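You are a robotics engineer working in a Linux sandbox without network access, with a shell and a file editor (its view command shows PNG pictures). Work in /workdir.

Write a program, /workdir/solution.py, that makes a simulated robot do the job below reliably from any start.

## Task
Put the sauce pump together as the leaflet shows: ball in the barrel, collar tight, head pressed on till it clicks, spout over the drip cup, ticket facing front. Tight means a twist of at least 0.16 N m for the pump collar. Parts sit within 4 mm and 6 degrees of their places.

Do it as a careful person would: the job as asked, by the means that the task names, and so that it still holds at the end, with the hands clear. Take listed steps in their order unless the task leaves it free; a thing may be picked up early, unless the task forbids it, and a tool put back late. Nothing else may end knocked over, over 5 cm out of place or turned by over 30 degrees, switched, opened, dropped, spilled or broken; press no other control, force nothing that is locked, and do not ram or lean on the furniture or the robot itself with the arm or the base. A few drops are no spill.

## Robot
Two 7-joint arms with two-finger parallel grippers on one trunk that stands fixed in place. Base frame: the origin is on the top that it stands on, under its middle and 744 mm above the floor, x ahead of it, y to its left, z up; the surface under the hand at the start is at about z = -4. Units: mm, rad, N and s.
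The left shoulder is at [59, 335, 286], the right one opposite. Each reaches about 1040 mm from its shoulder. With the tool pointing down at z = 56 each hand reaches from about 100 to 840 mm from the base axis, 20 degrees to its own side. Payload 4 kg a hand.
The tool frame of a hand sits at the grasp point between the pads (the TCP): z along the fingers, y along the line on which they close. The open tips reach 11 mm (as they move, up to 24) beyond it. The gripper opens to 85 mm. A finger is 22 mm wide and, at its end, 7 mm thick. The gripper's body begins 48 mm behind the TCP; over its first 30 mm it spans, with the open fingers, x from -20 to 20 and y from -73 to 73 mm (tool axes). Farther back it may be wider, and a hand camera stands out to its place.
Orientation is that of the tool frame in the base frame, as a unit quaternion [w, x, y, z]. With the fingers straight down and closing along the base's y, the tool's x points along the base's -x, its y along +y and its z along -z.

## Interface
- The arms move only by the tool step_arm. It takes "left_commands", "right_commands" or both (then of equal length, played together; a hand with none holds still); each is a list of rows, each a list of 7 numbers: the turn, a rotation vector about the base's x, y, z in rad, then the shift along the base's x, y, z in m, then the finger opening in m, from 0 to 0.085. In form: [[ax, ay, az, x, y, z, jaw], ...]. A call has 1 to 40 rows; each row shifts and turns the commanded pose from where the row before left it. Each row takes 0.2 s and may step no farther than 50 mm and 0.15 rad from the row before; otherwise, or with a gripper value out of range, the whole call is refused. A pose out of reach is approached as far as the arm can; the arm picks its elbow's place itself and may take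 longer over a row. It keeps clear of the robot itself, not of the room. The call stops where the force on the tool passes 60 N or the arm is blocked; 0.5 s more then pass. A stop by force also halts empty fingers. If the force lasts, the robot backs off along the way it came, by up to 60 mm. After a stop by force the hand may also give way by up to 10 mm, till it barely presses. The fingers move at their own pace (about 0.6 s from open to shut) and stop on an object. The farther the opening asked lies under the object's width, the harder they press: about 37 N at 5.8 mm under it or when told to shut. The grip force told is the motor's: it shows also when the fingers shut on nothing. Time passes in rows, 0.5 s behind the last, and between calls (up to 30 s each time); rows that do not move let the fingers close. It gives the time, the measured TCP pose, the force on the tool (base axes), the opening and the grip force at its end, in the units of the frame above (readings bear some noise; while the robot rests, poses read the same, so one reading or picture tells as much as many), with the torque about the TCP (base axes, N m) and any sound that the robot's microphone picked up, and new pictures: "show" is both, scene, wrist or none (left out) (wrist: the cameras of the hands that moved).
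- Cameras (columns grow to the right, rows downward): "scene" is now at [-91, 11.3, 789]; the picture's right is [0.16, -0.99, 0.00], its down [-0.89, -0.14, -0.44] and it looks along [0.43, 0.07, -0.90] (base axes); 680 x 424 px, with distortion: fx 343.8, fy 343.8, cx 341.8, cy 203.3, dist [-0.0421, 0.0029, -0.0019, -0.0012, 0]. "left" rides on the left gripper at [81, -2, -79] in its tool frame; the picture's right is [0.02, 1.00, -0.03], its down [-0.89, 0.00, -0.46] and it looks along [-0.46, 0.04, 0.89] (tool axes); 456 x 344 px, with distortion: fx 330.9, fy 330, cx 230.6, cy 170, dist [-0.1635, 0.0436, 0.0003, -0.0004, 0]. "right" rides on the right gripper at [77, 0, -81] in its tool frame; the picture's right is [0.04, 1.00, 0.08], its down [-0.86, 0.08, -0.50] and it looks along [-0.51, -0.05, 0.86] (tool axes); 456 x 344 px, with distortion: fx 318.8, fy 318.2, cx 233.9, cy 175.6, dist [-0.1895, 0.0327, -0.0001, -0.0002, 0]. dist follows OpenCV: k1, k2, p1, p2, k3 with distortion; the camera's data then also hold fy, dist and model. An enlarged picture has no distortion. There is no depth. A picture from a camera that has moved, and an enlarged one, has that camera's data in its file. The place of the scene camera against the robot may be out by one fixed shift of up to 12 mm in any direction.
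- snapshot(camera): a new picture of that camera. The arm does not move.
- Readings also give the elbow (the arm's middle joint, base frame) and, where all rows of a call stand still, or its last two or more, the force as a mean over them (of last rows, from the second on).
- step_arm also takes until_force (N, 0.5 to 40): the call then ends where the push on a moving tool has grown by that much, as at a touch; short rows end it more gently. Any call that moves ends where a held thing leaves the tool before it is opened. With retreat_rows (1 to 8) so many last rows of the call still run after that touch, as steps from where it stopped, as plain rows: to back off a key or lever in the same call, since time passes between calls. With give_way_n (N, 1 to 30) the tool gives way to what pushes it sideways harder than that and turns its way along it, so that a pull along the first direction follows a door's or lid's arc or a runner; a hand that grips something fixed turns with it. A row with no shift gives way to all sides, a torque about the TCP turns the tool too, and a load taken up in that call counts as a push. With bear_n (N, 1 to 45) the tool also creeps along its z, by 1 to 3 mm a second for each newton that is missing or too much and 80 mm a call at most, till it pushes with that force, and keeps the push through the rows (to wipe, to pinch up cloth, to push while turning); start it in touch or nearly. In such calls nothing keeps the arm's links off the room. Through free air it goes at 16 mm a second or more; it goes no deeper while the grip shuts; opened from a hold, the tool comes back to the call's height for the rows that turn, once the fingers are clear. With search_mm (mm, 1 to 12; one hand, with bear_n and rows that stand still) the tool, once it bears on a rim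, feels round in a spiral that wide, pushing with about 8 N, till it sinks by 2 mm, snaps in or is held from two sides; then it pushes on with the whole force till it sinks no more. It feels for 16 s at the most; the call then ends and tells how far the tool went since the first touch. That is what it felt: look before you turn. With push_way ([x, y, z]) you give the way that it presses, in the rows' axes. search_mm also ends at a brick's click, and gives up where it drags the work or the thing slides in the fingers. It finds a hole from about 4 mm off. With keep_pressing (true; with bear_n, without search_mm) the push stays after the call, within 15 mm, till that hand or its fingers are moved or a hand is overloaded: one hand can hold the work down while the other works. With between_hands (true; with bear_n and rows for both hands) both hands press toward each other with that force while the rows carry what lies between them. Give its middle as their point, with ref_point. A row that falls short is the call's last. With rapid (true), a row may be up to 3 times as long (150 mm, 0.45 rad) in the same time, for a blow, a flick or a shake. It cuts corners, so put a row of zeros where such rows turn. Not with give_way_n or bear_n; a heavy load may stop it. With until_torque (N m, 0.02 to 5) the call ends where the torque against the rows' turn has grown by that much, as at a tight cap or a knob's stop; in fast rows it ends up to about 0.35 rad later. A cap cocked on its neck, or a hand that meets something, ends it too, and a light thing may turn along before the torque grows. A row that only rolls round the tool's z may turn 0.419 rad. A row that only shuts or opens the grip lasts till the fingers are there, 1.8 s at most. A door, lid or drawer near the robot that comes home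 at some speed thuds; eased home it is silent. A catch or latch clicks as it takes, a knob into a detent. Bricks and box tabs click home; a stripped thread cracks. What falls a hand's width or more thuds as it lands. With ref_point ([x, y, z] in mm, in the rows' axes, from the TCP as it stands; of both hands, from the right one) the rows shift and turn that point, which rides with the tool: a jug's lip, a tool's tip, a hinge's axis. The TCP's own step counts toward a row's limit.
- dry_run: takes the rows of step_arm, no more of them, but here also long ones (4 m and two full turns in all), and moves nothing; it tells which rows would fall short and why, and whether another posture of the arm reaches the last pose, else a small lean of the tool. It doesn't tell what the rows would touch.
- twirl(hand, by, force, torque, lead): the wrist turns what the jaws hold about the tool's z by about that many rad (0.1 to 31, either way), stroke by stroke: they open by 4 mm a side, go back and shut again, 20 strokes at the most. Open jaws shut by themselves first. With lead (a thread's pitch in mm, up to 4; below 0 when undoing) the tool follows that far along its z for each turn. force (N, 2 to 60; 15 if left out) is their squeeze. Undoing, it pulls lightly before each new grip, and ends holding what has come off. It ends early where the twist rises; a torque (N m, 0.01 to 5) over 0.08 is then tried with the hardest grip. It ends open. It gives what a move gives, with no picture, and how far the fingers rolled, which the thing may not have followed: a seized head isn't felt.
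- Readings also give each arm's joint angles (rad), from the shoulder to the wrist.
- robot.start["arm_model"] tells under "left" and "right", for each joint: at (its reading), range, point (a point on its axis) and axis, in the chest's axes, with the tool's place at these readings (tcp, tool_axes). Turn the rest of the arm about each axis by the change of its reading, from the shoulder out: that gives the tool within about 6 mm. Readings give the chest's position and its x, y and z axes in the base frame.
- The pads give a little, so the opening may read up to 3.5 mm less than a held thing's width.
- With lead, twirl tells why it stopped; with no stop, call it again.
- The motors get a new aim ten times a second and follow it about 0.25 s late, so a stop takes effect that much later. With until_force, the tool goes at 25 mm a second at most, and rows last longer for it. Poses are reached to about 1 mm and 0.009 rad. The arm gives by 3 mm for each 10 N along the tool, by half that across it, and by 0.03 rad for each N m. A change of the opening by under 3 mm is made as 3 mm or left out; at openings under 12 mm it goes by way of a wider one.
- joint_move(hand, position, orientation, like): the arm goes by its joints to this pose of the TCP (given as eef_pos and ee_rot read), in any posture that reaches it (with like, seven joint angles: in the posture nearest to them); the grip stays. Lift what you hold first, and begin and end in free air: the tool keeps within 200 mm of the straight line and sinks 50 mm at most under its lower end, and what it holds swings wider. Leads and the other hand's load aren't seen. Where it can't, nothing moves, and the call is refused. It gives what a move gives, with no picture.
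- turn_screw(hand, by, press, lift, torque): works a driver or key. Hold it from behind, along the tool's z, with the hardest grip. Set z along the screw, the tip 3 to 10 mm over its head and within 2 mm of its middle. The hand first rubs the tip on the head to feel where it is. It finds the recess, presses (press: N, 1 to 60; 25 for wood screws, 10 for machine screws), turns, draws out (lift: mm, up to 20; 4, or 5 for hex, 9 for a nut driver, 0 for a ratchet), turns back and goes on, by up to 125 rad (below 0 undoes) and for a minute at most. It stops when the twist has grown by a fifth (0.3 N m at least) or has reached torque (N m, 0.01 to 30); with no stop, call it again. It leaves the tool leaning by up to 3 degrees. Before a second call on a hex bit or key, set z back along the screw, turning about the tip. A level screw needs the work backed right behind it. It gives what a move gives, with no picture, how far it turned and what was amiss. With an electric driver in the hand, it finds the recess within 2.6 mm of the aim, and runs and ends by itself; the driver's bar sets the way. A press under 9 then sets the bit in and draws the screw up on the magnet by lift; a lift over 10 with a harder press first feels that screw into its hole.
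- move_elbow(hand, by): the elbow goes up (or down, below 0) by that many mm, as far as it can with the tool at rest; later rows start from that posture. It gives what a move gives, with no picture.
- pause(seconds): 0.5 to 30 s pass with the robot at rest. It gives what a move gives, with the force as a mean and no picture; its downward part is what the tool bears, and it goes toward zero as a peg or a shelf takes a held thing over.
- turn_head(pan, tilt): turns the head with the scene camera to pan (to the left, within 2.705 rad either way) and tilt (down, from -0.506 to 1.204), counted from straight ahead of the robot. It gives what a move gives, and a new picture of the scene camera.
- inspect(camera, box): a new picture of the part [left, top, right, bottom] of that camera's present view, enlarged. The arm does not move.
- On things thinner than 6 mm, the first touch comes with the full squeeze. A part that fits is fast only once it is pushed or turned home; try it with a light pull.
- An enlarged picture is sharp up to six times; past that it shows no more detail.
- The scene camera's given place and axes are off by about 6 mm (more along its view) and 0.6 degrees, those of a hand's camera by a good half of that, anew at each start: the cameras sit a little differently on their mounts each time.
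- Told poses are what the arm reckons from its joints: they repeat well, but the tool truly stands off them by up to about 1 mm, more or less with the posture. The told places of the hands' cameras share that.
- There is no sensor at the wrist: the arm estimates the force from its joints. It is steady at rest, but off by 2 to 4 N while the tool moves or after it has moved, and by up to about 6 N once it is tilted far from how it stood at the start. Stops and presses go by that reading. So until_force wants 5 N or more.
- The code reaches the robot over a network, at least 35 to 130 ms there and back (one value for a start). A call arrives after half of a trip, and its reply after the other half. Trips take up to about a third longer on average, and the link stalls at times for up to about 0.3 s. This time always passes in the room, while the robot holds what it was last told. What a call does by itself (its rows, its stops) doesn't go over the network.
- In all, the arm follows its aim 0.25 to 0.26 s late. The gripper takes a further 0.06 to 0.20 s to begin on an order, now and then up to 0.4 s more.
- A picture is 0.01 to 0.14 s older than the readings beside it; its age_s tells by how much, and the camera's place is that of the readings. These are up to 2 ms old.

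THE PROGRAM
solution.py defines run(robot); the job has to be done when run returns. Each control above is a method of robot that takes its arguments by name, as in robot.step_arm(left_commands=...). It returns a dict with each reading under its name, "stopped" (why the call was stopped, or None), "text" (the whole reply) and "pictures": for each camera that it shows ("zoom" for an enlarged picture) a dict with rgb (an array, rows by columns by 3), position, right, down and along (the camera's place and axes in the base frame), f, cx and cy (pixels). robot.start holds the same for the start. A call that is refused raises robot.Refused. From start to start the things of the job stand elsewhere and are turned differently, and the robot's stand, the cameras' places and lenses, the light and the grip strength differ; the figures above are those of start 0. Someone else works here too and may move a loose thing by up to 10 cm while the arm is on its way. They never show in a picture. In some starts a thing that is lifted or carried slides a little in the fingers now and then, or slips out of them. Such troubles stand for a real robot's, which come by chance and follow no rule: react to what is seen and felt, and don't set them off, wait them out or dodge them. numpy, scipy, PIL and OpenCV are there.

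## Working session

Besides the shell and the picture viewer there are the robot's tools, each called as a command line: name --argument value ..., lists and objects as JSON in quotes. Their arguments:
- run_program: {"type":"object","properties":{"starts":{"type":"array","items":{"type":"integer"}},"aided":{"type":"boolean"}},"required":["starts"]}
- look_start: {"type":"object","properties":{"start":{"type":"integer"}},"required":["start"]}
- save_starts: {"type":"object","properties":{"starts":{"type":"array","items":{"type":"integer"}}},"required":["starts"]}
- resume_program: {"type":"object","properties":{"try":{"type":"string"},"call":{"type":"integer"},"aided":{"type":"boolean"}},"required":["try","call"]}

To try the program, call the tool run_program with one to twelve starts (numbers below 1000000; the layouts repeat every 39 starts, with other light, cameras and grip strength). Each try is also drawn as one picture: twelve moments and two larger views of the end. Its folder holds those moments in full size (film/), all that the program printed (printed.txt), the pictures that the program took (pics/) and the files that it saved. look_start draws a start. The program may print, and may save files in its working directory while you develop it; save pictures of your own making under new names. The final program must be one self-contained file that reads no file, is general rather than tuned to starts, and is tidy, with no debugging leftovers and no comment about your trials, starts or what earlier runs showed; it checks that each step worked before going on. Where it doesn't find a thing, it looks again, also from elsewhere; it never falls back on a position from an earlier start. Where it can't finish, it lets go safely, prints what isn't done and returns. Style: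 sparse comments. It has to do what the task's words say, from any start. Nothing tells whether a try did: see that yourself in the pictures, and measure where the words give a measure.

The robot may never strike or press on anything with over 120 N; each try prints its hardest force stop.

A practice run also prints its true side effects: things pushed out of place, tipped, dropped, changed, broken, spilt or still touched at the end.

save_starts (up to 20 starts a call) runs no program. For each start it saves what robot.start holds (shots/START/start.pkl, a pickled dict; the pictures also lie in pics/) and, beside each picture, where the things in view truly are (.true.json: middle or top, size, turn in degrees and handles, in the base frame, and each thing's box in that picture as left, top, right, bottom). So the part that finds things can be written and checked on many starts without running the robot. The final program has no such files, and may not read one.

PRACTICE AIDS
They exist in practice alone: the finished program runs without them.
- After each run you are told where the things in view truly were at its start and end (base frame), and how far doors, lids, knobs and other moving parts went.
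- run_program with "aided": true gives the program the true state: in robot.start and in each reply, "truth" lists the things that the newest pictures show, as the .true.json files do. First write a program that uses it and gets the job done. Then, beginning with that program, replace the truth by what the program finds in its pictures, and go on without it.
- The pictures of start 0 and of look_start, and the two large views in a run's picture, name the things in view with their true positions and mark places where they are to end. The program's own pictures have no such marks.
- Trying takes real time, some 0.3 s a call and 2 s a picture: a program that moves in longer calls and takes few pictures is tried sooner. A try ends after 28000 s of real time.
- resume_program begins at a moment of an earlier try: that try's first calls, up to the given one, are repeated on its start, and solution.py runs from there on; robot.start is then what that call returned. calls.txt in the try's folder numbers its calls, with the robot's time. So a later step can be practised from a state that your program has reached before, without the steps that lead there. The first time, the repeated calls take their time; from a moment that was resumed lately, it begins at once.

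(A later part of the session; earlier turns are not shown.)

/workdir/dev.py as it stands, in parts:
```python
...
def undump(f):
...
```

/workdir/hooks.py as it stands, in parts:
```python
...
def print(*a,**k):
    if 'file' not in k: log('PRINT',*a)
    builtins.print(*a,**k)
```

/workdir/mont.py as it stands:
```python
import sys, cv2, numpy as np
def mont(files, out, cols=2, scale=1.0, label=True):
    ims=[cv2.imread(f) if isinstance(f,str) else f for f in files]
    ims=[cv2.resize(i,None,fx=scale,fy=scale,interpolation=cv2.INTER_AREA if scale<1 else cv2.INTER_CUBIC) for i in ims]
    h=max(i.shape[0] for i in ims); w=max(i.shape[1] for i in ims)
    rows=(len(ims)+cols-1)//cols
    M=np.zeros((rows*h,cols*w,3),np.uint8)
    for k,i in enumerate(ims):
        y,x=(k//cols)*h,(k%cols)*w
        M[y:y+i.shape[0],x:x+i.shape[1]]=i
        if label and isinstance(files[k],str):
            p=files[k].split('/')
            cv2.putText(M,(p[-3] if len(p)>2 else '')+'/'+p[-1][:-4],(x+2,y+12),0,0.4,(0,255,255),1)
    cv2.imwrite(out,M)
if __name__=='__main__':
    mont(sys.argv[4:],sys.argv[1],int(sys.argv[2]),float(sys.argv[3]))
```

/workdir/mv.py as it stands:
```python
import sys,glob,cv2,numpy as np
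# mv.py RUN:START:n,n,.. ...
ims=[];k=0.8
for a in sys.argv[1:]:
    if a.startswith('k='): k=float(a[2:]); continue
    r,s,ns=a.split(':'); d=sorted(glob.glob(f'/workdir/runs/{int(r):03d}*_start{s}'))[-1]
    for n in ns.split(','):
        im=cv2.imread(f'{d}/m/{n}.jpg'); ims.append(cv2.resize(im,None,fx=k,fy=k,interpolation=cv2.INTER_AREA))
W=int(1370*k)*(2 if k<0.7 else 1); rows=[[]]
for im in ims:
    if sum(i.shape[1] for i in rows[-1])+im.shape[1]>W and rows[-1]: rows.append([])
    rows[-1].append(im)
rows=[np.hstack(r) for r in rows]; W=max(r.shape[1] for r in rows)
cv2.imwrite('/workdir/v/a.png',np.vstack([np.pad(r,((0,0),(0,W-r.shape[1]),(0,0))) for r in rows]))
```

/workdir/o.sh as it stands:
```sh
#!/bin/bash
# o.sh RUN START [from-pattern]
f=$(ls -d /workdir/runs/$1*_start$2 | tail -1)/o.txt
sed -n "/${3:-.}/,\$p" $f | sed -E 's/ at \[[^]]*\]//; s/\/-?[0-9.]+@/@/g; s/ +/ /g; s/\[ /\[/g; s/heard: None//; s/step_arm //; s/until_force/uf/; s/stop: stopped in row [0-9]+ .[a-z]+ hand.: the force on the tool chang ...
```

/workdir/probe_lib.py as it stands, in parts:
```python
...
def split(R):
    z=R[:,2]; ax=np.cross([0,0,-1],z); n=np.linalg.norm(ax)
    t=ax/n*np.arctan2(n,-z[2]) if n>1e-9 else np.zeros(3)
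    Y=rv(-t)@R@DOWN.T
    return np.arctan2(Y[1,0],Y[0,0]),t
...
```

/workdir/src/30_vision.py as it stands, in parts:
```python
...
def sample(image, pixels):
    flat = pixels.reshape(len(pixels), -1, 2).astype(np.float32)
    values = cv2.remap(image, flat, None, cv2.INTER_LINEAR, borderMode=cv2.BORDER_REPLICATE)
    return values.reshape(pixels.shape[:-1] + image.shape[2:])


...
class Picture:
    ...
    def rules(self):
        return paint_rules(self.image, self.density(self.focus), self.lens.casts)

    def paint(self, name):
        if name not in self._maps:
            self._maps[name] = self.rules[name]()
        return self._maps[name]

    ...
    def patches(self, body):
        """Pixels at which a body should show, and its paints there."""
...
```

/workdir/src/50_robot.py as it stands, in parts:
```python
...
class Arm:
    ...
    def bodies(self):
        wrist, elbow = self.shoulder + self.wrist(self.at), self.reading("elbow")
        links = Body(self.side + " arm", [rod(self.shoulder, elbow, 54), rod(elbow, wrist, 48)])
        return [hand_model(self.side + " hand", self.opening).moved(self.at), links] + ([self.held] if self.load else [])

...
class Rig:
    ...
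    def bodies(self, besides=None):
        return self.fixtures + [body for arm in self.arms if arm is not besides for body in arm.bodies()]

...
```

run_program --starts '[2,3,4,5,6,7,8,9,10]' --aided true

```text
start 2: the program ran to its end; ended at 652 s after 520 calls; force stops 0; side effects: none; picture: runs/029_start2/film.png
truly, at the start (base frame, mm): square sauce pot middle [347.0, 99.0, 40.0], turned -106.0 degrees; sauce pot lid middle [131.0, 195.0, 5.0], turned 149.0 degrees; pump barrel middle [427.0, -222.0, 59.0], turned -99.0 degrees; pump spring middle [115.0, -72.0, 8.0], turned 66.0 degrees; pump plunger middle [411.0, -380.0, 24.0], turned -164.0 degrees; drip cup middle [176.0, -322.0, 4.0], turned 105.0 degrees; oyster sauce ticket middle [368.0, 256.0, 18.0], turned 142.0 degrees; pump collar middle [91.0, -220.0, 6.0], turned -105.0 degrees; pump head middle [269.0, -406.0, 4.0], turned -83.0 degrees; leaflet middle [575.0, -99.0, 124.0], turned -95.0 degrees; tasting cups carton middle [549.0, -517.0, 98.0], turned -76.0 degrees; draining board middle [355.0, -243.0, 13.0], turned -124.0 degrees
truly, at the end (base frame, mm): square sauce pot middle [313.0, -20.0, 46.0], turned -93.0 degrees; sauce pot lid middle [313.0, -20.0, 103.0], turned 179.0 degrees; pump barrel middle [313.0, -20.0, 69.0], turned -98.0 degrees; pump plunger middle [313.0, -20.0, 145.0], turned -165.0 degrees; drip cup middle [222.0, -18.0, 9.0], turned -77.0 degrees; oyster sauce ticket middle [264.0, -115.0, 20.0], turned -91.0 degrees; pump collar middle [313.0, -20.0, 120.0], turned -165.0 degrees; pump head middle [274.0, -19.0, 181.0], turned -92.0 degrees; child shirts carton middle [494.0, 789.0, 98.0], turned -93.0 degrees; tasting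 cups carton middle [549.0, -517.0, 98.0], turned -76.0 degrees
Trouble with the barrel: the barrel does not line up.

start 3: the program ran to its end; ended at 632 s after 504 calls; force stops 0; side effects: none; picture: runs/029_start3/film.png
truly, at the start (base frame, mm): square sauce pot middle [406.0, 344.0, 49.0], turned 117.0 degrees; sauce pot lid middle [218.0, 387.0, 14.0], turned -13.0 degrees; pump barrel middle [325.0, -117.0, 68.0], turned -163.0 degrees; pump spring middle [93.0, 121.0, 16.0], turned -62.0 degrees; pump plunger middle [239.0, -13.0, 32.0], turned 165.0 degrees; drip cup middle [145.0, -30.0, 12.0], turned 118.0 degrees; oyster sauce ticket middle [335.0, 524.0, 27.0], turned 113.0 degrees; pump collar middle [92.0, -126.0, 15.0], turned -119.0 degrees; pump head middle [82.0, -233.0, 13.0], turned -77.0 degrees; leaflet middle [502.0, 40.0, 123.0], turned -91.0 degrees; draining board middle [278.0, -121.0, 21.0], turned -100.0 degrees; tasting cups carton middle [569.0, 585.0, 107.0], turned -128.0 degrees; tasting cups carton middle [538.0, -338.0, 107.0], turned -102.0 degrees; ticket rest middle [335.0, 524.0, 7.0], turned -67.0 degrees
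truly, at the end (base frame, mm): square sauce pot middle [291.0, 168.0, 55.0], turned 175.0 degrees; sauce pot lid middle [291.0, 168.0, 112.0], turned -5.0 degrees; pump plunger middle [292.0, 169.0, 156.0], turned 159.0 degrees; drip cup middle [199.0, 172.0, 18.0], turned -65.0 degrees; oyster sauce ticket middle [238.0, 73.0, 29.0], turned -93.0 degrees; pump collar middle [291.0, 168.0, 130.0], turned 135.0 degrees; pump head middle [251.0, 170.0, 192.0], turned -91.0 degrees; ticket rest middle [335.0, 524.0, 7.0], turned -68.0 degrees; tasting cups carton middle [569.0, 585.0, 107.0], turned -128.0 degrees

start 4: the program ran to its end; ended at 642 s after 562 calls; force stops 0; side effects: none; picture: runs/029_start4/film.png
truly, at the start (base frame, mm): square sauce pot middle [377.0, 3.0, 45.0], turned 30.0 degrees; sauce pot lid middle [99.0, -113.0, 10.0], turned -93.0 degrees; pump barrel middle [405.0, -392.0, 64.0], turned -157.0 degrees; valve ball middle [344.0, -379.0, 8.0], turned 178.0 degrees; pump spring middle [490.0, -194.0, 13.0], turned 150.0 degrees; pump plunger middle [291.0, -535.0, 29.0], turned -174.0 degrees; drip cup middle [236.0, -466.0, 9.0], turned -99.0 degrees; oyster sauce ticket middle [384.0, 211.0, 23.0], turned 80.0 degrees; pump collar middle [204.0, -321.0, 11.0], turned -103.0 degrees; pump head middle [422.0, -572.0, 9.0], turned -24.0 degrees; leaflet middle [627.0, -127.0, 139.0], turned -88.0 degrees; tasting cups carton middle [693.0, -583.0, 92.0], turned -94.0 degrees; draining board middle [389.0, -387.0, 18.0], turned -92.0 degrees; ticket rest middle [384.0, 211.0, 4.0], turned -100.0 degrees
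truly, at the end (base frame, mm): square sauce pot middle [381.0, -149.0, 50.0], turned 2.0 degrees; sauce pot lid middle [381.0, -149.0, 107.0], turned -88.0 degrees; pump spring middle [380.0, -148.0, 101.0], turned 139.0 degrees; pump plunger middle [381.0, -149.0, 150.0], turned -174.0 degrees; drip cup middle [291.0, -155.0, 14.0], turned 27.0 degrees; oyster sauce ticket middle [341.0, -248.0, 25.0], turned -86.0 degrees; pump collar middle [381.0, -149.0, 125.0], turned -107.0 degrees; pump head middle [343.0, -151.0, 196.0], turned -87.0 degrees; child shirts carton middle [485.0, 673.0, 94.0], turned -87.0 degrees; folded red t-shirt middle [40.0, 794.0, 48.0], turned -86.0 degrees; folded red t-shirt middle [36.0, 795.0, 27.0], turned -85.0 degrees; folded red t-shirt middle [35.0, 790.0, 7.0], turned -87.0 degrees; draining board middle [389.0, -387.0, 18.0], turned -92.0 degrees
Trouble with the pot: the right hand did not arrive (stopped in row 5 (right hand): the held thing left the tool; the commanded pose is now the measured one).

start 5: the program ran to its end; ended at 561 s after 476 calls; force stops 0; side effects: none; picture: runs/029_start5/film.png
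truly, at the start (base frame, mm): square sauce pot middle [415.0, 289.0, 47.0], turned -160.0 degrees; sauce pot lid middle [104.0, 170.0, 12.0], turned -126.0 degrees; pump barrel middle [460.0, -193.0, 67.0], turned 145.0 degrees; valve ball middle [380.0, -206.0, 10.0], turned 132.0 degrees; pump spring middle [485.0, -88.0, 15.0], turned -113.0 degrees; pump plunger middle [307.0, -70.0, 36.0], turned 146.0 degrees; drip cup middle [220.0, -20.0, 10.0], turned -86.0 degrees; oyster sauce ticket middle [357.0, 409.0, 25.0], turned 111.0 degrees; pump collar middle [104.0, -197.0, 13.0], turned -83.0 degrees; pump head middle [243.0, -384.0, 11.0], turned 62.0 degrees; draining board middle [399.0, -202.0, 19.0], turned -90.0 degrees; tasting cups carton middle [672.0, -385.0, 92.0], turned -89.0 degrees; leaflet middle [627.0, 24.0, 124.0], turned -93.0 degrees; ticket rest middle [357.0, 409.0, 5.0], turned -69.0 degrees
truly, at the end (base frame, mm): square sauce pot middle [374.0, 54.0, 53.0], turned 178.0 degrees; sauce pot lid middle [374.0, 54.0, 112.0], turned 176.0 degrees; pump barrel middle [374.0, 55.0, 77.0], turned 140.0 degrees; pump spring middle [374.0, 53.0, 105.0], turned -126.0 degrees; pump plunger middle [374.0, 55.0, 155.0], turned 112.0 degrees; drip cup middle [281.0, 55.0, 16.0], turned -42.0 degrees; oyster sauce ticket middle [326.0, -44.0, 27.0], turned -91.0 degrees; pump collar middle [374.0, 54.0, 130.0], turned -129.0 degrees; pump head middle [333.0, 55.0, 192.0], turned -91.0 degrees; ticket rest middle [357.0, 409.0, 5.0], turned -69.0 degrees
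Trouble with the lid: the right hand did not arrive (stopped in row 8 (right hand): the held thing left the tool; the commanded pose is now the measured one).

start 6: the program ran to its end; ended at 206 s after 277 calls; force stops 0; side effects: none; picture: runs/029_start6/film.png
truly, at the start (base frame, mm): square sauce pot middle [669.0, 129.0, 44.0], turned -102.0 degrees; sauce pot lid middle [389.0, 341.0, 7.0], turned 119.0 degrees; pump barrel middle [289.0, -74.0, 64.0], turned 73.0 degrees; valve ball middle [191.0, -40.0, 5.0], turned -84.0 degrees; pump spring middle [374.0, 200.0, 16.0], turned -114.0 degrees; pump plunger middle [340.0, -112.0, 27.0], turned -41.0 degrees; drip cup middle [113.0, -117.0, 6.0], turned -117.0 degrees; oyster sauce ticket middle [670.0, 355.0, 21.0], turned 88.0 degrees; pump collar middle [143.0, 40.0, 8.0], turned -94.0 degrees; pump head middle [218.0, -224.0, 6.0], turned -167.0 degrees; leaflet middle [517.0, -143.0, 128.0], turned -123.0 degrees; ticket rest middle [670.0, 355.0, 0.0], turned -92.0 degrees; draining board middle [250.0, -57.0, 15.0], turned -137.0 degrees; tasting cups carton middle [291.0, -434.0, 95.0], turned -119.0 degrees; tasting cups carton middle [858.0, 279.0, 95.0], turned -154.0 degrees
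truly, at the end (base frame, mm): square sauce pot middle [399.0, 114.0, 50.0], turned -40.0 degrees; sauce pot lid middle [400.0, 113.0, 110.0], turned 140.0 degrees; pump barrel middle [190.0, -158.0, 8.0], turned 67.0 degrees; valve ball middle [191.0, -40.0, 5.0], turned -84.0 degrees; pump spring middle [374.0, 200.0, 16.0], turned -114.0 degrees; pump plunger middle [340.0, -112.0, 27.0], turned -41.0 degrees; drip cup middle [111.0, -116.0, 6.0], turned -118.0 degrees; oyster sauce ticket middle [670.0, 355.0, 21.0], turned 88.0 degrees; pump collar middle [143.0, 40.0, 8.0], turned -94.0 degrees; pump head middle [216.0, -232.0, 6.0], turned -161.0 degrees; tasting cups carton middle [291.0, -434.0, 95.0], turned -119.0 degrees
Trouble with the barrel: the left hand did not arrive (stopped in row 8 (left hand): the held thing left the tool; the commanded pose is now the measured one).
Trouble with the barrel: there is no way to grip the barrel.
Trouble with the barrel: there is no way to grip the barrel.
Trouble with the barrel: there is no way to grip the barrel.
Trouble with the barrel: there is no way to grip the barrel.
Trouble with the barrel: there is no way to grip the barrel.
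Stopped because the barrel could not be put in its place. Not done: barrel, ball, spring, plunger, collar, head, cup, ticket.

start 7: the program ran to its end; ended at 631 s after 526 calls; force stops 0; side effects: none; picture: runs/029_start7/film.png
truly, at the start (base frame, mm): square sauce pot middle [370.0, 361.0, 44.0], turned 159.0 degrees; pump barrel middle [400.0, -43.0, 64.0], turned 22.0 degrees; valve ball middle [305.0, -82.0, 5.0], turned 134.0 degrees; pump spring middle [424.0, -230.0, 10.0], turned 60.0 degrees; pump plunger middle [270.0, 120.0, 33.0], turned -41.0 degrees; drip cup middle [183.0, -154.0, 5.0], turned -87.0 degrees; oyster sauce ticket middle [338.0, 517.0, 21.0], turned 63.0 degrees; pump collar middle [126.0, 7.0, 8.0], turned -102.0 degrees; pump head middle [234.0, -227.0, 6.0], turned -89.0 degrees; leaflet middle [598.0, 109.0, 127.0], turned -95.0 degrees; draining board middle [357.0, -75.0, 15.0], turned -94.0 degrees; tasting cups carton middle [607.0, -302.0, 89.0], turned -105.0 degrees; ticket rest middle [338.0, 517.0, 0.0], turned -117.0 degrees
truly, at the end (base frame, mm): square sauce pot middle [344.0, 187.0, 50.0], turned 177.0 degrees; sauce pot lid middle [345.0, 187.0, 111.0], turned 177.0 degrees; pump plunger middle [345.0, 187.0, 157.0], turned -14.0 degrees; drip cup middle [247.0, 189.0, 11.0], turned 91.0 degrees; oyster sauce ticket middle [292.0, 84.0, 23.0], turned -91.0 degrees; pump collar middle [345.0, 187.0, 130.0], turned 13.0 degrees; pump head middle [303.0, 187.0, 198.0], turned -91.0 degrees; ticket rest middle [338.0, 517.0, 0.0], turned -117.0 degrees

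start 8: the program ran to its end; ended at 1337 s after 1446 calls; force stops 0; side effects: none; picture: runs/029_start8/film.png
truly, at the start (base frame, mm): square sauce pot middle [403.0, 215.0, 42.0], turned 10.0 degrees; sauce pot lid middle [219.0, 4.0, 5.0], turned -80.0 degrees; pump barrel middle [481.0, -325.0, 62.0], turned 162.0 degrees; valve ball middle [415.0, -420.0, 3.0], turned 95.0 degrees; pump spring middle [297.0, -474.0, 8.0], turned 52.0 degrees; drip cup middle [190.0, -318.0, 3.0], turned -48.0 degrees; oyster sauce ticket middle [224.0, 160.0, 19.0], turned 136.0 degrees; pump collar middle [326.0, -371.0, 6.0], turned 15.0 degrees; pump head middle [457.0, -499.0, 4.0], turned -122.0 degrees; tasting cups carton middle [647.0, -573.0, 95.0], turned -29.0 degrees; draining board middle [456.0, -373.0, 13.0], turned -95.0 degrees; leaflet middle [649.0, -126.0, 117.0], turned -80.0 degrees
truly, at the end (base frame, mm): square sauce pot middle [372.0, -126.0, 48.0], turned 4.0 degrees; sauce pot lid middle [372.0, -125.0, 108.0], turned -86.0 degrees; pump barrel middle [372.0, -125.0, 73.0], turned 168.0 degrees; valve ball middle [372.0, -125.0, 75.0], turned 101.0 degrees; pump plunger middle [373.0, -125.0, 153.0], turned -152.0 degrees; drip cup middle [276.0, -136.0, 9.0], turned 108.0 degrees; oyster sauce ticket middle [224.0, 160.0, 19.0], turned 136.0 degrees; pump collar middle [372.0, -125.0, 127.0], turned 79.0 degrees; pump head middle [332.0, -130.0, 193.0], turned -82.0 degrees
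Trouble with the cup: the cup is nowhere to be seen.
Trouble with the cup: the cup is nowhere to be seen.
Trouble with the cup: the cup is nowhere to be seen.
Trouble with the cup: the cup is nowhere to be seen.
Trouble with the cup: the cup is nowhere to be seen.
Trouble with the cup: joint_move was refused: it found no way there; nothing moved.
Stopped because the cup could not be put in its place. Not done: cup, ticket.

start 9: the program ran to its end; ended at 539 s after 448 calls; force stops 0; side effects: none; picture: runs/029_start9/film.png
truly, at the start (base frame, mm): square sauce pot middle [366.0, 277.0, 40.0], turned -2.0 degrees; sauce pot lid middle [142.0, 156.0, 5.0], turned -61.0 degrees; pump barrel middle [419.0, -107.0, 59.0], turned -118.0 degrees; valve ball middle [341.0, -199.0, 3.0], turned -19.0 degrees; pump spring middle [381.0, -108.0, 13.0], turned 167.0 degrees; pump plunger middle [174.0, 16.0, 24.0], turned 167.0 degrees; drip cup middle [222.0, -214.0, 4.0], turned -99.0 degrees; oyster sauce ticket middle [319.0, 478.0, 18.0], turned 87.0 degrees; pump collar middle [174.0, -143.0, 6.0], turned -96.0 degrees; pump head middle [340.0, -325.0, 4.0], turned -73.0 degrees; tasting cups carton middle [628.0, -346.0, 96.0], turned -91.0 degrees; leaflet middle [584.0, 34.0, 131.0], turned -91.0 degrees; draining board middle [378.0, -152.0, 13.0], turned -95.0 degrees
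truly, at the end (base frame, mm): square sauce pot middle [353.0, 119.0, 46.0], turned 0.0 degrees; sauce pot lid middle [353.0, 119.0, 103.0], turned -89.0 degrees; pump barrel middle [353.0, 119.0, 69.0], turned -117.0 degrees; pump spring middle [352.0, 118.0, 96.0], turned 156.0 degrees; pump plunger middle [351.0, 118.0, 146.0], turned 169.0 degrees; drip cup middle [262.0, 116.0, 9.0], turned 38.0 degrees; oyster sauce ticket middle [311.0, 21.0, 20.0], turned -88.0 degrees; pump collar middle [353.0, 119.0, 121.0], turned 103.0 degrees; pump head middle [309.0, 116.0, 179.0], turned -87.0 degrees; ticket rest middle [320.0, 478.0, -1.0], turned -93.0 degrees

start 10: the program did not end by itself; ended at 83 s after 70 calls; force stops 0; side effects: none; picture: runs/029_start10/film.png
truly, at the start (base frame, mm): square sauce pot middle [433.0, 541.0, 42.0], turned 113.0 degrees; sauce pot lid middle [278.0, 335.0, 6.0], turned 5.0 degrees; pump barrel middle [439.0, -48.0, 61.0], turned -68.0 degrees; valve ball middle [359.0, -85.0, 5.0], turned 8.0 degrees; pump spring middle [152.0, 9.0, 9.0], turned -106.0 degrees; pump plunger middle [319.0, 125.0, 31.0], turned -132.0 degrees; drip cup middle [153.0, -135.0, 5.0], turned -72.0 degrees; pump collar middle [358.0, 178.0, 13.0], turned 61.0 degrees; pump head middle [363.0, -236.0, 6.0], turned -77.0 degrees; tasting cups carton middle [577.0, 628.0, 89.0], turned -71.0 degrees; draining board middle [391.0, -62.0, 14.0], turned -77.0 degrees; leaflet middle [597.0, 102.0, 126.0], turned -86.0 degrees
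truly, at the end (base frame, mm): square sauce pot middle [433.0, 541.0, 42.0], turned 113.0 degrees; sauce pot lid middle [278.0, 335.0, 6.0], turned 5.0 degrees; pump barrel middle [439.0, -48.0, 61.0], turned -68.0 degrees; valve ball middle [359.0, -85.0, 5.0], turned 8.0 degrees; pump spring middle [152.0, 9.0, 9.0], turned -106.0 degrees; drip cup middle [153.0, -135.0, 5.0], turned -72.0 degrees; oyster sauce ticket middle [145.0, 477.0, 20.0], turned 74.0 degrees; pump collar middle [358.0, 178.0, 13.0], turned 61.0 degrees; pump head middle [363.0, -236.0, 6.0], turned -77.0 degrees; ticket rest middle [145.0, 477.0, 0.0], turned -106.0 degrees; tasting cups carton middle [577.0, 628.0, 89.0], turned -71.0 degrees
```

```bash
cd /workdir && tail -8 runs/029_start10/printed.txt; tail -3 runs/029_start10/o.txt; for s in 4 5 6; do echo == $s; W=175 ./o.sh 029 $s | grep -B5 -A7 "PRINT.*held thing" | cut -c1-175; done
```

```text
[64 70s 159r] m2 board 0.77 s0.87/0.89@1.0 l0.58/0.63@0.8 r0.82/0.86@1.0 at [390.1 -61.4  14.8] tilt 0.2 err [-0.9  0.6  0.8]
[67 70s 164r] m3 pot 0.85 s0.76/0.77@1.0 l0.88/0.91@1.0 r0.94/0.95@1.0 at [432.9 540.7  42.6] tilt 0.4 err [-0.1 -0.3  0.6]
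[70 70s 170r] m4 lid 0.86 s0.87/0.88@1.0 l0.85/0.86@1.0 r0.86/0.91@0.8 at [277.8 334.1   7. ] tilt 0.1 err [-0.2 -0.9  1. ]
== 4
[133 116s 324r] miss pot 151.4 -5.4 25.7
[143 116s 331r] plan pot 0.1r right cost 1.5 grip 0.0 tilt 0 roll -0.2
[149 126s 339r] m19 pot 0.87 s0.93@0.9 l0.87@1.0 r0.83@0.9 tilt 0.3 err [1.2 -0.9 1. ]
[151 129s 341r] right {'uf': 8.0} pos [401.5, -38.4, 97.8] F [0.8, -1.3, -0.5] open 16.8 stop: 
[153 132s 344r] right {} pos [400.8, -37.9, 138.0] F [1.2, -0.8, -0.4] open 0.0 stop: stopped in row 5 (right hand): the held thing left the tool; the comma 
[153 132s 344r] PRINT Trouble with the pot: the right hand did not arrive (stopped in row 5 (right hand): the held thing left the tool; the commanded pose is now the measured 
[157 133s 348r] m20 pot 0.04 s0.04@0.7 l0.06@0.6 r-0.02@0.4 tilt 1.3 err [-2.4 -149.5 5.2]
[177 142s 368r] m21 pot 0.89 s0.92@1.0 l0.84@1.0 r0.92@0.8 tilt 0.2 err [-0.2 -0.2 0.4]
[177 142s 368r] miss pot 150.5 -5.4 22.5
[188 142s 375r] plan pot 0.0r right cost 1.7 grip 0.0 tilt 0 roll -0.2
[194 154s 382r] m22 pot 0.83 s0.91@0.9 l0.83@1.0 r0.77@0.9 tilt 0.3 err [0.6 0. 0.9]
[196 157s 385r] right {'uf': 8.0} pos [399.6, -40.9, 97.9] F [0.7, -0.8, 0.5] open 16.8 stop: 
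[203 163s 394r] m23 pot 0.86 s0.88@0.8 l0.89@1.0 r0.79@0.8 tilt 0.4 err [0.1 -0.4 1.5]
== 5
[137 129s 344r] miss lid 294.8 -98.8 35.8
[145 129s 349r] plan lid 0.1r right cost 2.3 grip 0.0 tilt 0 roll -0.5
[156 151s 368r] m19 lid 0.81 s0.94@0.3 l0.82@0.8 r0.79@0.9 tilt 0.2 err [0.4 0.3 0.6]
[158 155s 370r] right {'uf': 8.0} pos [104.9, 170.6, 32.4] F [-0.6, -0.4, 2.7] open 53.0 stop: 
[162 160s 376r] right {} pos [214.9, 145.8, 185.2] F [-0.3, 0.7, 0.7] open 33.9 stop: stopped in row 8 (right hand): the held thing left the tool; the comma heard: thud
[162 160s 376r] PRINT Trouble with the lid: the right hand did not arrive (stopped in row 8 (right hand): the held thing left the tool; the commanded pose is now the measured 
[166 161s 380r] m20 lid 0.01 s0.01@1.0 l0.01@1.0 r0.00@0.5 tilt 1.1 err [226.1 -108.2 98.5]
[186 172s 399r] m21 lid 0.84 s0.90@1.0 l0.82@1.0 r0.81@1.0 tilt 0.0 err [-0.1 -0.6 0.4]
[186 172s 399r] miss lid 246.2 -98.8 31.0
[194 172s 404r] plan lid 0.1r right cost 2.3 grip 0.0 tilt 0 roll -0.4
[202 190s 416r] m22 lid 0.83 s0.94@0.4 l0.82@1.0 r0.82@0.9 tilt 0.2 err [0.3 0.6 0.6]
[204 194s 419r] right {'uf': 8.0} pos [152.8, 159.3, 32.3] F [-0.7, -1.8, 0.2] open 53.0 stop: 
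[211 200s 430r] m23 lid 0.79 s0.83@0.7 l0.83@0.8 r0.74@0.9 tilt 0.3 err [0.4 -0.1 0.2]
== 6
[181 164s 401r] miss barrel 218.1 -10.2 0.1
[189 164s 406r] plan barrel 0.0r left cost 0.3 grip 0.0 tilt 0 roll 0.0
[196 171s 410r] m28 barrel 0.62 s0.65@0.8 l0.55@1.0 r0.74@0.7 tilt 0.1 err [0. 0.5 -0.3]
[198 174s 413r] left {'uf': 8.0} pos [289.0, -73.4, 140.7] F [0.9, 0.4, 2.2] open 44.4 stop: 
[202 179s 419r] left {} pos [289.2, -72.8, 284.5] F [-0.4, 0.8, 1.5] open 24.4 stop: stopped in row 8 (left hand): the held thing left the tool; the comman heard: thud
[202 179s 419r] PRINT Trouble with the barrel: the left hand did not arrive (stopped in row 8 (left hand): the held thing left the tool; the commanded pose is now the measured
[206 180s 422r] m29 barrel 0.27 s0.27@0.5 l0.30@0.5 r0.23@0.5 tilt 2.1 err [209.2 267.2 56.1]
[226 189s 441r] m30 barrel 0.25 s0.37@1.0 l-0.01@0.3 r0.00@0.8 tilt 1.1 err [-106.2 59.1 50.6]
[229 189s 443r] m31 barrel 0.10 s0.28@1.0 l-0.01@1.0 r-0.00@1.0 tilt 1.1 err [75.1 305. 56.7]
[232 189s 456r] m32 barrel 0.77 s0.89@0.8 l0.59@0.8 r0.76@0.6 tilt 86.2 err [-2.8 2.8 4.2]
[232 189s 456r] miss barrel 357.6 -125.5 86.2
[241 189s 463r] PRINT Trouble with the barrel: there is no way to grip the barrel.
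[241 189s 463r] miss barrel 357.6 -125.5 86.2
```

```bash
cd /workdir && ls -la runs/029_start10 | head -20; cat runs/029_start10/printed.txt; tail -3 runs/029_start10/calls.txt; free -m; dmesg 2>/dev/null | tail -3; cat /sys/fs/cgroup/memory.max /sys/fs/cgroup/memory.peak /sys/fs/cgroup/memory.events 2>/dev/null; for s in 2 3 4 5 6 7 8 9 10; do stat -c '%y' runs/029_start$s/cal.pkl; done; df -h . | tail -1
```

```text
total 4640
drwxr-xr-x  5 agent agent    4096 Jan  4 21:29 .
drwxr-xr-x 68 agent agent    4096 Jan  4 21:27 ..
-rw-r--r--  1 agent agent 3136123 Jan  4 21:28 cal.pkl
-rw-r--r--  1 agent agent    1260 Jan  1  1970 calls.txt
drwxr-xr-x  2 agent agent    4096 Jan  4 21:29 film
-rw-r--r--  1 agent agent 1461308 Jan  1  1970 film.png
drwxr-xr-x  2 agent agent    4096 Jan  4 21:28 m
-rw-r--r--  1 agent agent     569 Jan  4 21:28 o.txt
drwxr-xr-x  2 agent agent    4096 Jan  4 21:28 pics
-rw-r--r--  1 agent agent       0 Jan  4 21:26 printed.txt
-rw-r--r--  1 agent agent  104050 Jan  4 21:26 solution.py
-rw-r--r--  1 agent agent   15513 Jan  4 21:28 texts.txt
68 82.9 s inspect
69 83.0 s inspect
70 83.2 s inspect
               total        used        free      shared  buff/cache   available
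Mem:            3984         363        2908          13         952        3620
Swap:              0           0           0
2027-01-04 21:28:39.177656120 +0000
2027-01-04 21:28:50.735985886 +0000
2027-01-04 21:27:50.138651078 +0000
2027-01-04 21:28:02.184053201 +0000
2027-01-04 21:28:17.514086063 +0000
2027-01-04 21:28:52.299985819 +0000
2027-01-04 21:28:46.131534150 +0000
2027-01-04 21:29:49.731983365 +0000
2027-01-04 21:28:01.559604086 +0000
/dev/vda        252G  7.9G   74G  10% /
```

View /workdir/runs/029_start6/film.png

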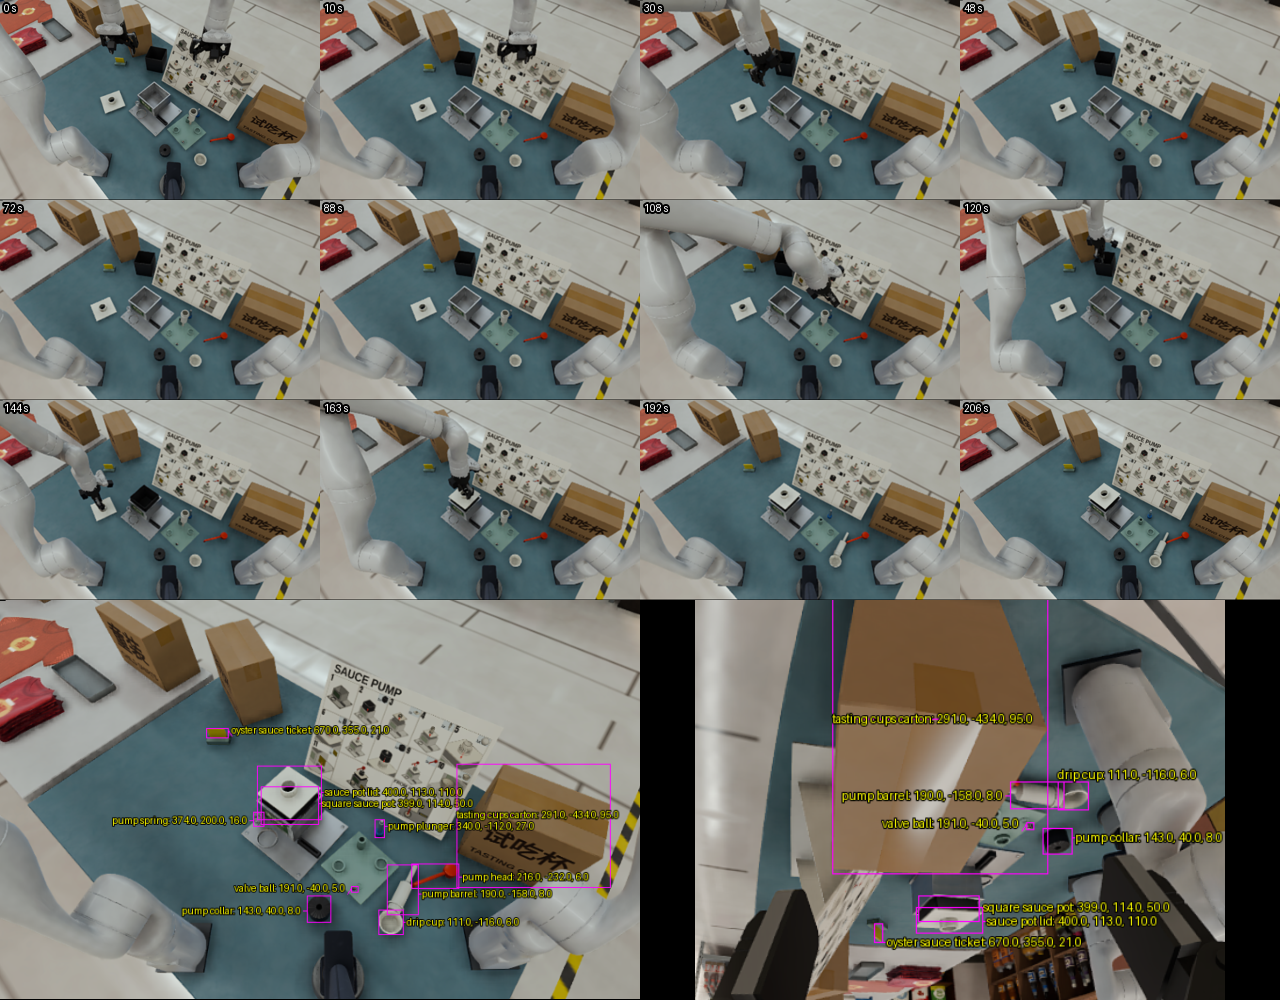

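```bash
cd /workdir && W=150 ./o.sh 029 8 "STEP cup" | head -14; W=150 ./o.sh 029 2 "STEP barrel" | head -14; grep -h " m[0-9]* cup" runs/029_start[234579]/o.txt | sed -E 's/ at \[[^]]*\]//; s/^\[[^]]*\]//' | awk '$3>0.2' | cut -c1-130 | tail -22
```

```text
[430 548s 962r] STEP cup
[430 548s 962r] miss cup 200.2 -5.7 0.0
[431 548s 968r] plan cup 4.9r left cost 7.8 grip 5.2 tilt 36 roll 1.6
[442 574s 989r] m51 cup 0.67 s0.24@0.6 l0.80@1.0 r0.64@0.8 tilt 0.3 err [0.7 -0.3 1.2]
[444 578s 992r] left {'uf': 8.0} pos [195.4, -315.9, 25.3] F [-1.7, 3.0, 0.9] open 66.4 stop: 
[451 589s 1008r] m52 cup 0.52 s0.00@0.0 l0.59@1.0 r0.15@0.5 tilt 0.8 err [-1.9 -0.2 1.2]
[456 592s 1014r] m53 cup 0.51 s0.00@0.0 l0.58@1.0 r0.13@0.5 tilt 0.4 err [-1. -0. 1.5]
[458 596s 1018r] left {'uf': 6} pos [270.6, -136.3, 30.9] F [-0.3, -0.1, 1.4] open 51.5 TOUCH 
[462 599s 1021r] m54 cup 0.28 l0.33@0.9 r0.17@0.7 tilt 0.2 err [-0.3 0.1 0.3]
[469 608s 1030r] m55 cup 0.27 s0.44@0.6 l0.21@0.8 r0.27@0.8 tilt 0.3 err [0.2 -0. 0.1]
[487 615s 1048r] m56 cup 0.36 s0.35@1.0 l0.48@0.8 r0.30@0.9 tilt 0.1 err [-0.6 -0.5 1.2]
[492 626s 1055r] m57 cup 0.27 s0.46@0.7 l0.17@0.8 r0.28@0.8 tilt 0.3 err [0.7 -0.3 0.1]
[495 626s 1059r] m58 cup 0.16 s0.33@0.5 l0.14@0.6 r0.12@0.9 tilt 177.5 err [-0.9 -1.4 0.5]
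[496 626s 1060r] m59 cup 0.53 s0.53@0.4 tilt 177.9 err [-201.3 -419.1 -4.4]
[169 180s 382r] STEP barrel
[169 180s 382r] miss barrel 230.5 -9.1 0.1
[176 180s 387r] plan barrel 0.0r right cost 0.4 grip 0.0 tilt 0 roll 1.3
[183 187s 392r] m23 barrel 0.71 s0.67@0.8 l0.77@1.0 r0.71@1.0 tilt 0.2 err [0.2 -0.7 0.8]
[185 190s 395r] right {'uf': 8.0} pos [426.9, -222.4, 134.4] F [0.8, 1.4, 1.4] open 42.2 stop: 
[192 197s 407r] m24 barrel 0.58 s0.81@0.4 l0.69@0.9 r0.45@0.9 tilt 0.6 err [-0.3 -0.6 -0.1]
[197 202s 415r] m25 barrel 0.49 s0.00@0.2 l0.62@0.7 r0.42@0.7 tilt 4.7 err [0.2 1.4 0.5]
[201 204s 421r] m26 barrel 0.53 s0.66@0.2 l0.62@0.8 r0.46@0.9 tilt 5.2 err [-0.6 4.1 1.2]
[205 207s 427r] m27 barrel 0.49 s0.01@0.2 l0.61@0.7 r0.42@0.8 tilt 4.5 err [-0.3 1.4 1.3]
[209 210s 433r] m28 barrel 0.55 s0.62@0.2 l0.65@0.7 r0.47@0.9 tilt 5.3 err [-1.1 3.7 0.9]
[213 213s 439r] m29 barrel 0.54 s0.64@0.2 l0.64@0.8 r0.45@0.8 tilt 0.7 err [-0.6 0.3 0.1]
[213 213s 439r] PRINT Trouble with the barrel: the barrel does not line up.
[218 217s 448r] m30 barrel 0.60 s0.83@0.3 l0.72@0.9 r0.46@0.9 tilt 0.8 err [0.1 1.1 0.8]
[223 222s 456r] m31 barrel 0.53 s0.67@0.2 l0.65@0.8 r0.44@0.8 tilt 0.1 err [0.5 0.1 0.2]
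 m9 cup 0.69 s0.85/0.89@1.0 l0.61/0.83@1.0 r0.62/0.79@1.0 tilt 0.2 err [-0.2 -0.3  0.9]
 m10 cup 0.54 s0.64/0.69@0.8 l0.53/0.61@0.7 r0.44/0.68@0.7 tilt 1.9 err [ 59.7  74.5 -12.3]
 m46 cup 0.60 l0.51/0.81@1.0 r0.67/0.80@1.0 tilt 0.3 err [-0.3  0.6  1.2]
 m47 cup 0.53 l0.53/0.69@0.6 r0.53/0.65@1.0 tilt 0.4 err [0.  0.3 1.1]
 m48 cup 0.69 l0.56/0.80@0.7 r0.75/0.77@0.9 tilt 0.3 err [0.1 0.4 0.4]
 m53 cup 0.68 s0.83/0.87@0.9 l0.65/0.83@0.8 r0.52/0.75@0.8 tilt 0.1 err [-0.4 -0.9 -0.3]
 m9 cup 0.75 s0.84/0.87@1.0 l0.66/0.80@1.0 r0.72/0.81@1.0 tilt 0.2 err [-0.1 -0.4  0.3]
 m10 cup 0.46 s0.67/0.67@0.8 l0.41/0.49@0.7 r0.18/0.21@0.7 tilt 2.5 err [ 63.5 345.2 -12.1]
 m56 cup 0.75 s0.82/0.85@1.0 l0.64/0.78@0.9 r0.75/0.85@1.0 tilt 0.3 err [ 0.1 -0.5  0.6]
 m57 cup 0.58 l0.57/0.71@0.5 r0.58/0.66@1.0 tilt 0.8 err [-0.9  0.7  2.1]
 m58 cup 0.59 l0.36/0.52@0.7 r0.69/0.72@0.9 tilt 0.4 err [ 2.5  0.4 -0.2]
 m59 cup 0.41 l0.34/0.62@0.7 r0.44/0.76@1.0 tilt 2.0 err [2.  0.3 0.2]
 m60 cup 0.60 l0.55/0.64@0.5 r0.61/0.67@1.0 tilt 0.8 err [-1.3  0.4  1.4]
 m61 cup 0.58 l0.55/0.65@0.5 r0.59/0.66@1.0 tilt 0.4 err [-1.5  0.4  1.5]
 m62 cup 0.69 l0.56/0.79@0.7 r0.74/0.76@0.9 tilt 0.3 err [0.4 0.4 0.6]
 m71 cup 0.68 s0.74/0.82@0.9 l0.65/0.80@0.9 r0.62/0.81@0.8 tilt 0.2 err [-0.6 -0.4 -0.5]
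 m9 cup 0.74 s0.82/0.88@1.0 l0.53/0.79@1.0 r0.80/0.87@1.0 tilt 0.2 err [ 0.2  0.  -0. ]
 m10 cup 0.48 s0.57/0.65@0.8 l0.46/0.66@0.7 r0.40/0.47@0.7 tilt 0.6 err [ 40.5 331.7 -12.9]
 m46 cup 0.65 s0.82/0.87@0.7 l0.53/0.76@1.0 r0.67/0.88@1.0 tilt 0.3 err [0.4 0.5 0.2]
 m47 cup 0.60 s0.00/0.00@0.0 l0.56/0.71@0.5 r0.61/0.71@0.9 tilt 0.9 err [-0.3  0.3  1.3]
 m48 cup 0.64 l0.45/0.73@0.7 r0.72/0.76@0.9 tilt 0.4 err [ 1.6 -0.2  0.6]
 m54 cup 0.63 s0.66/0.86@1.0 l0.62/0.82@0.8 r0.59/0.80@0.8 tilt 0.1 err [ 1.  -0.   0.1]
```

```bash
cd /workdir && python3 mv.py 29:8:52,54,55 29:2:25 k=0.8
```

```text
(no output)
```

View /workdir/v/a.png

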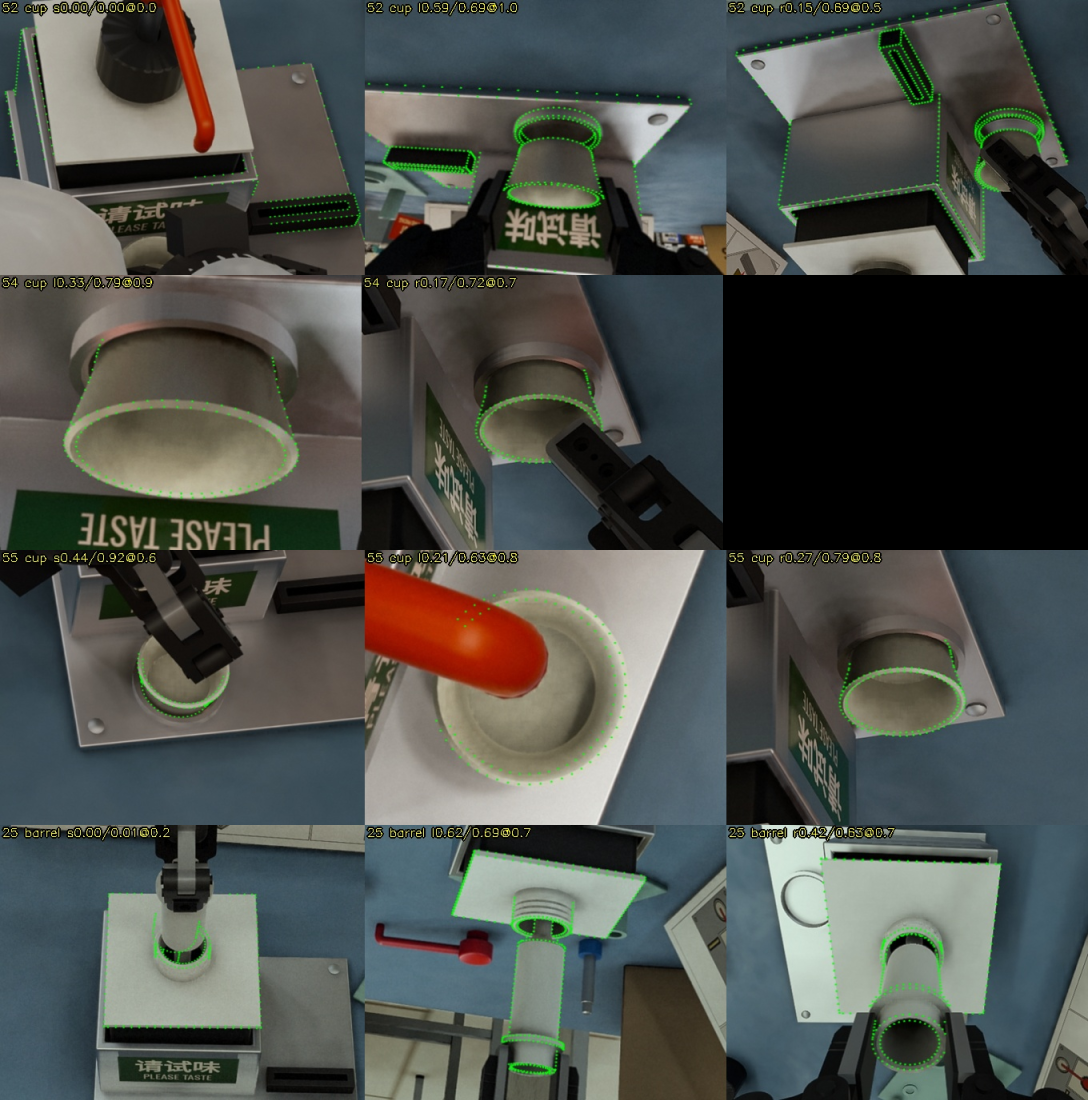

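```bash
cd /workdir && cat > t18.py <<'EOF'
from dev import *
import sys
for a in sys.argv[1:]:
  r,s,ns=a.split(':')
  for n in ns.split(','):
    pics,bodies,*_=undump(glob.glob(f'runs/{int(r):03d}*_start{s}')[0]+f'/m/{n}.pkl')
    for p in pics:
        px,paints=p.patches(bodies[0])
        if not len(px): continue
        f=p.rules['white']; v=dict(zip(f.__code__.co_freevars,[c.cell_contents for c in f.__closure__]))
        print(a,n,p.lens.name,{k:np.percentile(sample(x,px),[10,50,90]).round(2).tolist() for k,x in v.items()},np.round(p.lens.casts,2),round(float(sample(p.paint('white'),px).mean()),2))
EOF
python3 t18.py 29:8:51,54,55 29:9:54; sed -n 1,59p src/30_vision.py
```

```text
29:8:51,54,55 51 scene {'cool': [-0.62, -0.48, -0.03], 'light': [0.06, 0.33, 0.67], 'tint': [0.02, 0.06, 0.07]} [[0.06 0.  ]] 0.27
29:8:51,54,55 51 left {'cool': [-0.29, -0.05, 0.21], 'light': [-0.07, 0.28, 0.73], 'tint': [-0.02, 0.01, 0.04]} [[0.11 0.04]] 0.89
29:8:51,54,55 51 right {'cool': [-0.36, -0.17, 0.1], 'light': [0.04, 0.35, 0.7], 'tint': [-0.01, 0.01, 0.04]} [[0.13 0.04]] 0.86
29:8:51,54,55 54 left {'cool': [-0.55, -0.39, -0.15], 'light': [0.73, 1.19, 1.67], 'tint': [0.03, 0.07, 0.09]} [[ 0.13 -0.  ]] 0.27
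29:8:51,54,55 54 right {'cool': [-0.54, -0.39, -0.25], 'light': [-0.52, 0.09, 0.56], 'tint': [0.05, 0.07, 0.1]} [[ 0.11 -0.  ]] 0.18
29:8:51,54,55 55 scene {'cool': [-0.29, -0.2, 0.05], 'light': [-0.25, 0.23, 0.72], 'tint': [0.03, 0.06, 0.08]} [[ 0.15 -0.  ]] 0.47
29:8:51,54,55 55 left {'cool': [-6.34, -0.42, -0.16], 'light': [-0.75, 0.23, 0.55], 'tint': [0.01, 0.06, 0.08]} [[0.09 0.01]] 0.27
29:8:51,54,55 55 right {'cool': [-0.39, -0.29, -0.1], 'light': [-0.55, 0.05, 0.45], 'tint': [0.05, 0.07, 0.09]} [[ 0.13 -0.01]] 0.23
29:9:54 54 scene {'cool': [-0.4, -0.31, -0.18], 'light': [-0.07, 0.17, 0.41], 'tint': [0.01, 0.03, 0.04]} [[ 0.04 -0.03]] 0.71
29:9:54 54 left {'cool': [-0.29, -0.15, 0.0], 'light': [-0.68, -0.03, 0.36], 'tint': [-0.01, 0.01, 0.04]} [[ 0.02 -0.  ]] 0.76
29:9:54 54 right {'cool': [-0.26, -0.15, -0.0], 'light': [-0.91, -0.09, 0.32], 'tint': [-0.0, 0.02, 0.04]} [[ 0.12 -0.  ]] 0.73
# ---------------------------------------------------------------- pictures and model fitting

class Lens:
    """One of the robot's cameras, with the correction found for its told pose and its colour casts so far."""

    def __init__(self, name, data):
        self.name, self.data, self.fix, self.casts = name, data, HERE, []
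        self.size = np.array(data["rgb"].shape[1::-1])

    def pixels(self, at, points):
        """Pixels of points in the plain, distorted picture taken from the pose at."""
        local = apply(inverse(at), points)
        flat = local[:, :2] / np.maximum(local[:, 2:], 1.0)
        flat *= np.minimum(1, 1.4 / np.maximum(norm(flat), 1e-6))[:, None]
        data, square = self.data, np.sum(flat ** 2, 1, keepdims=True)
        k1, k2 = data.get("dist", (0, 0))[:2]
        bent = flat * (1 + k1 * square + k2 * square ** 2)
        return bent * (data["f"], data.get("fy", data["f"])) + (data["cx"], data["cy"])

    def covers(self, at, points, border=4):
        pixels = self.pixels(at, points)
        return np.all((pixels > border) & (pixels < self.size - border), 1)


def told_pose(data):
    axes = np.column_stack([data["right"], data["down"], data["along"]])
    return pose(data["position"], Rotation.from_matrix(axes).as_matrix())


def stitched(overview, tiles):
    """Lays sharp tiles over an overview from the same viewpoint, in the overview's colours."""
    gain = np.median([tile["f"] for tile in tiles]) / overview["f"]
    image = cv2.resize(overview["rgb"], None, fx=gain, fy=gain, interpolation=cv2.INTER_CUBIC)
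    whole = dict(overview, rgb=image, **{key: overview[key] * gain for key in ("f", "cx", "cy")})
    for tile in tiles:
        scale = whole["f"] / tile["f"]
        corner = np.array([whole[key] - scale * tile[key] for key in ("cx", "cy")])
        low = np.maximum(corner + 2, 0).astype(int)
        high = np.minimum(corner + scale * np.array(tile["rgb"].shape[1::-1]) - 1, image.shape[1::-1]).astype(int)
        warp = np.c_[scale * np.eye(2), corner - low + (scale - 1) / 2]
        sharp = cv2.warpAffine(tile["rgb"], warp, (high - low).tolist(), flags=cv2.INTER_CUBIC)
        patch = image[low[1]:high[1], low[0]:high[0]]
        wanted, present = (cv2.blur(part.astype(np.float32), (121, 121)) + 1 for part in (patch, sharp))
        patch[:] = np.clip(sharp * wanted / present + 0.5, 0, 255)
    return whole


def sample(image, pixels):
    flat = pixels.reshape(len(pixels), -1, 2).astype(np.float32)
    values = cv2.remap(image, flat, None, cv2.INTER_LINEAR, borderMode=cv2.BORDER_REPLICATE)
    return values.reshape(pixels.shape[:-1] + image.shape[2:])


def edge_field(image, blur, floor=2.0):
    """Edge direction as a doubled-angle vector whose length tends to 1 on clear edges."""
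    smooth = cv2.GaussianBlur(image, (0, 0), 0.8)
    gx, gy = (cv2.Sobel(smooth, cv2.CV_32F, dx, 1 - dx, scale=1 / 8) for dx in (1, 0))
    mean = np.full((1, 3), 1 / 3, np.float32)
    xx, xy, yy = (cv2.GaussianBlur(cv2.transform(g, mean), (0, 0), blur)
```

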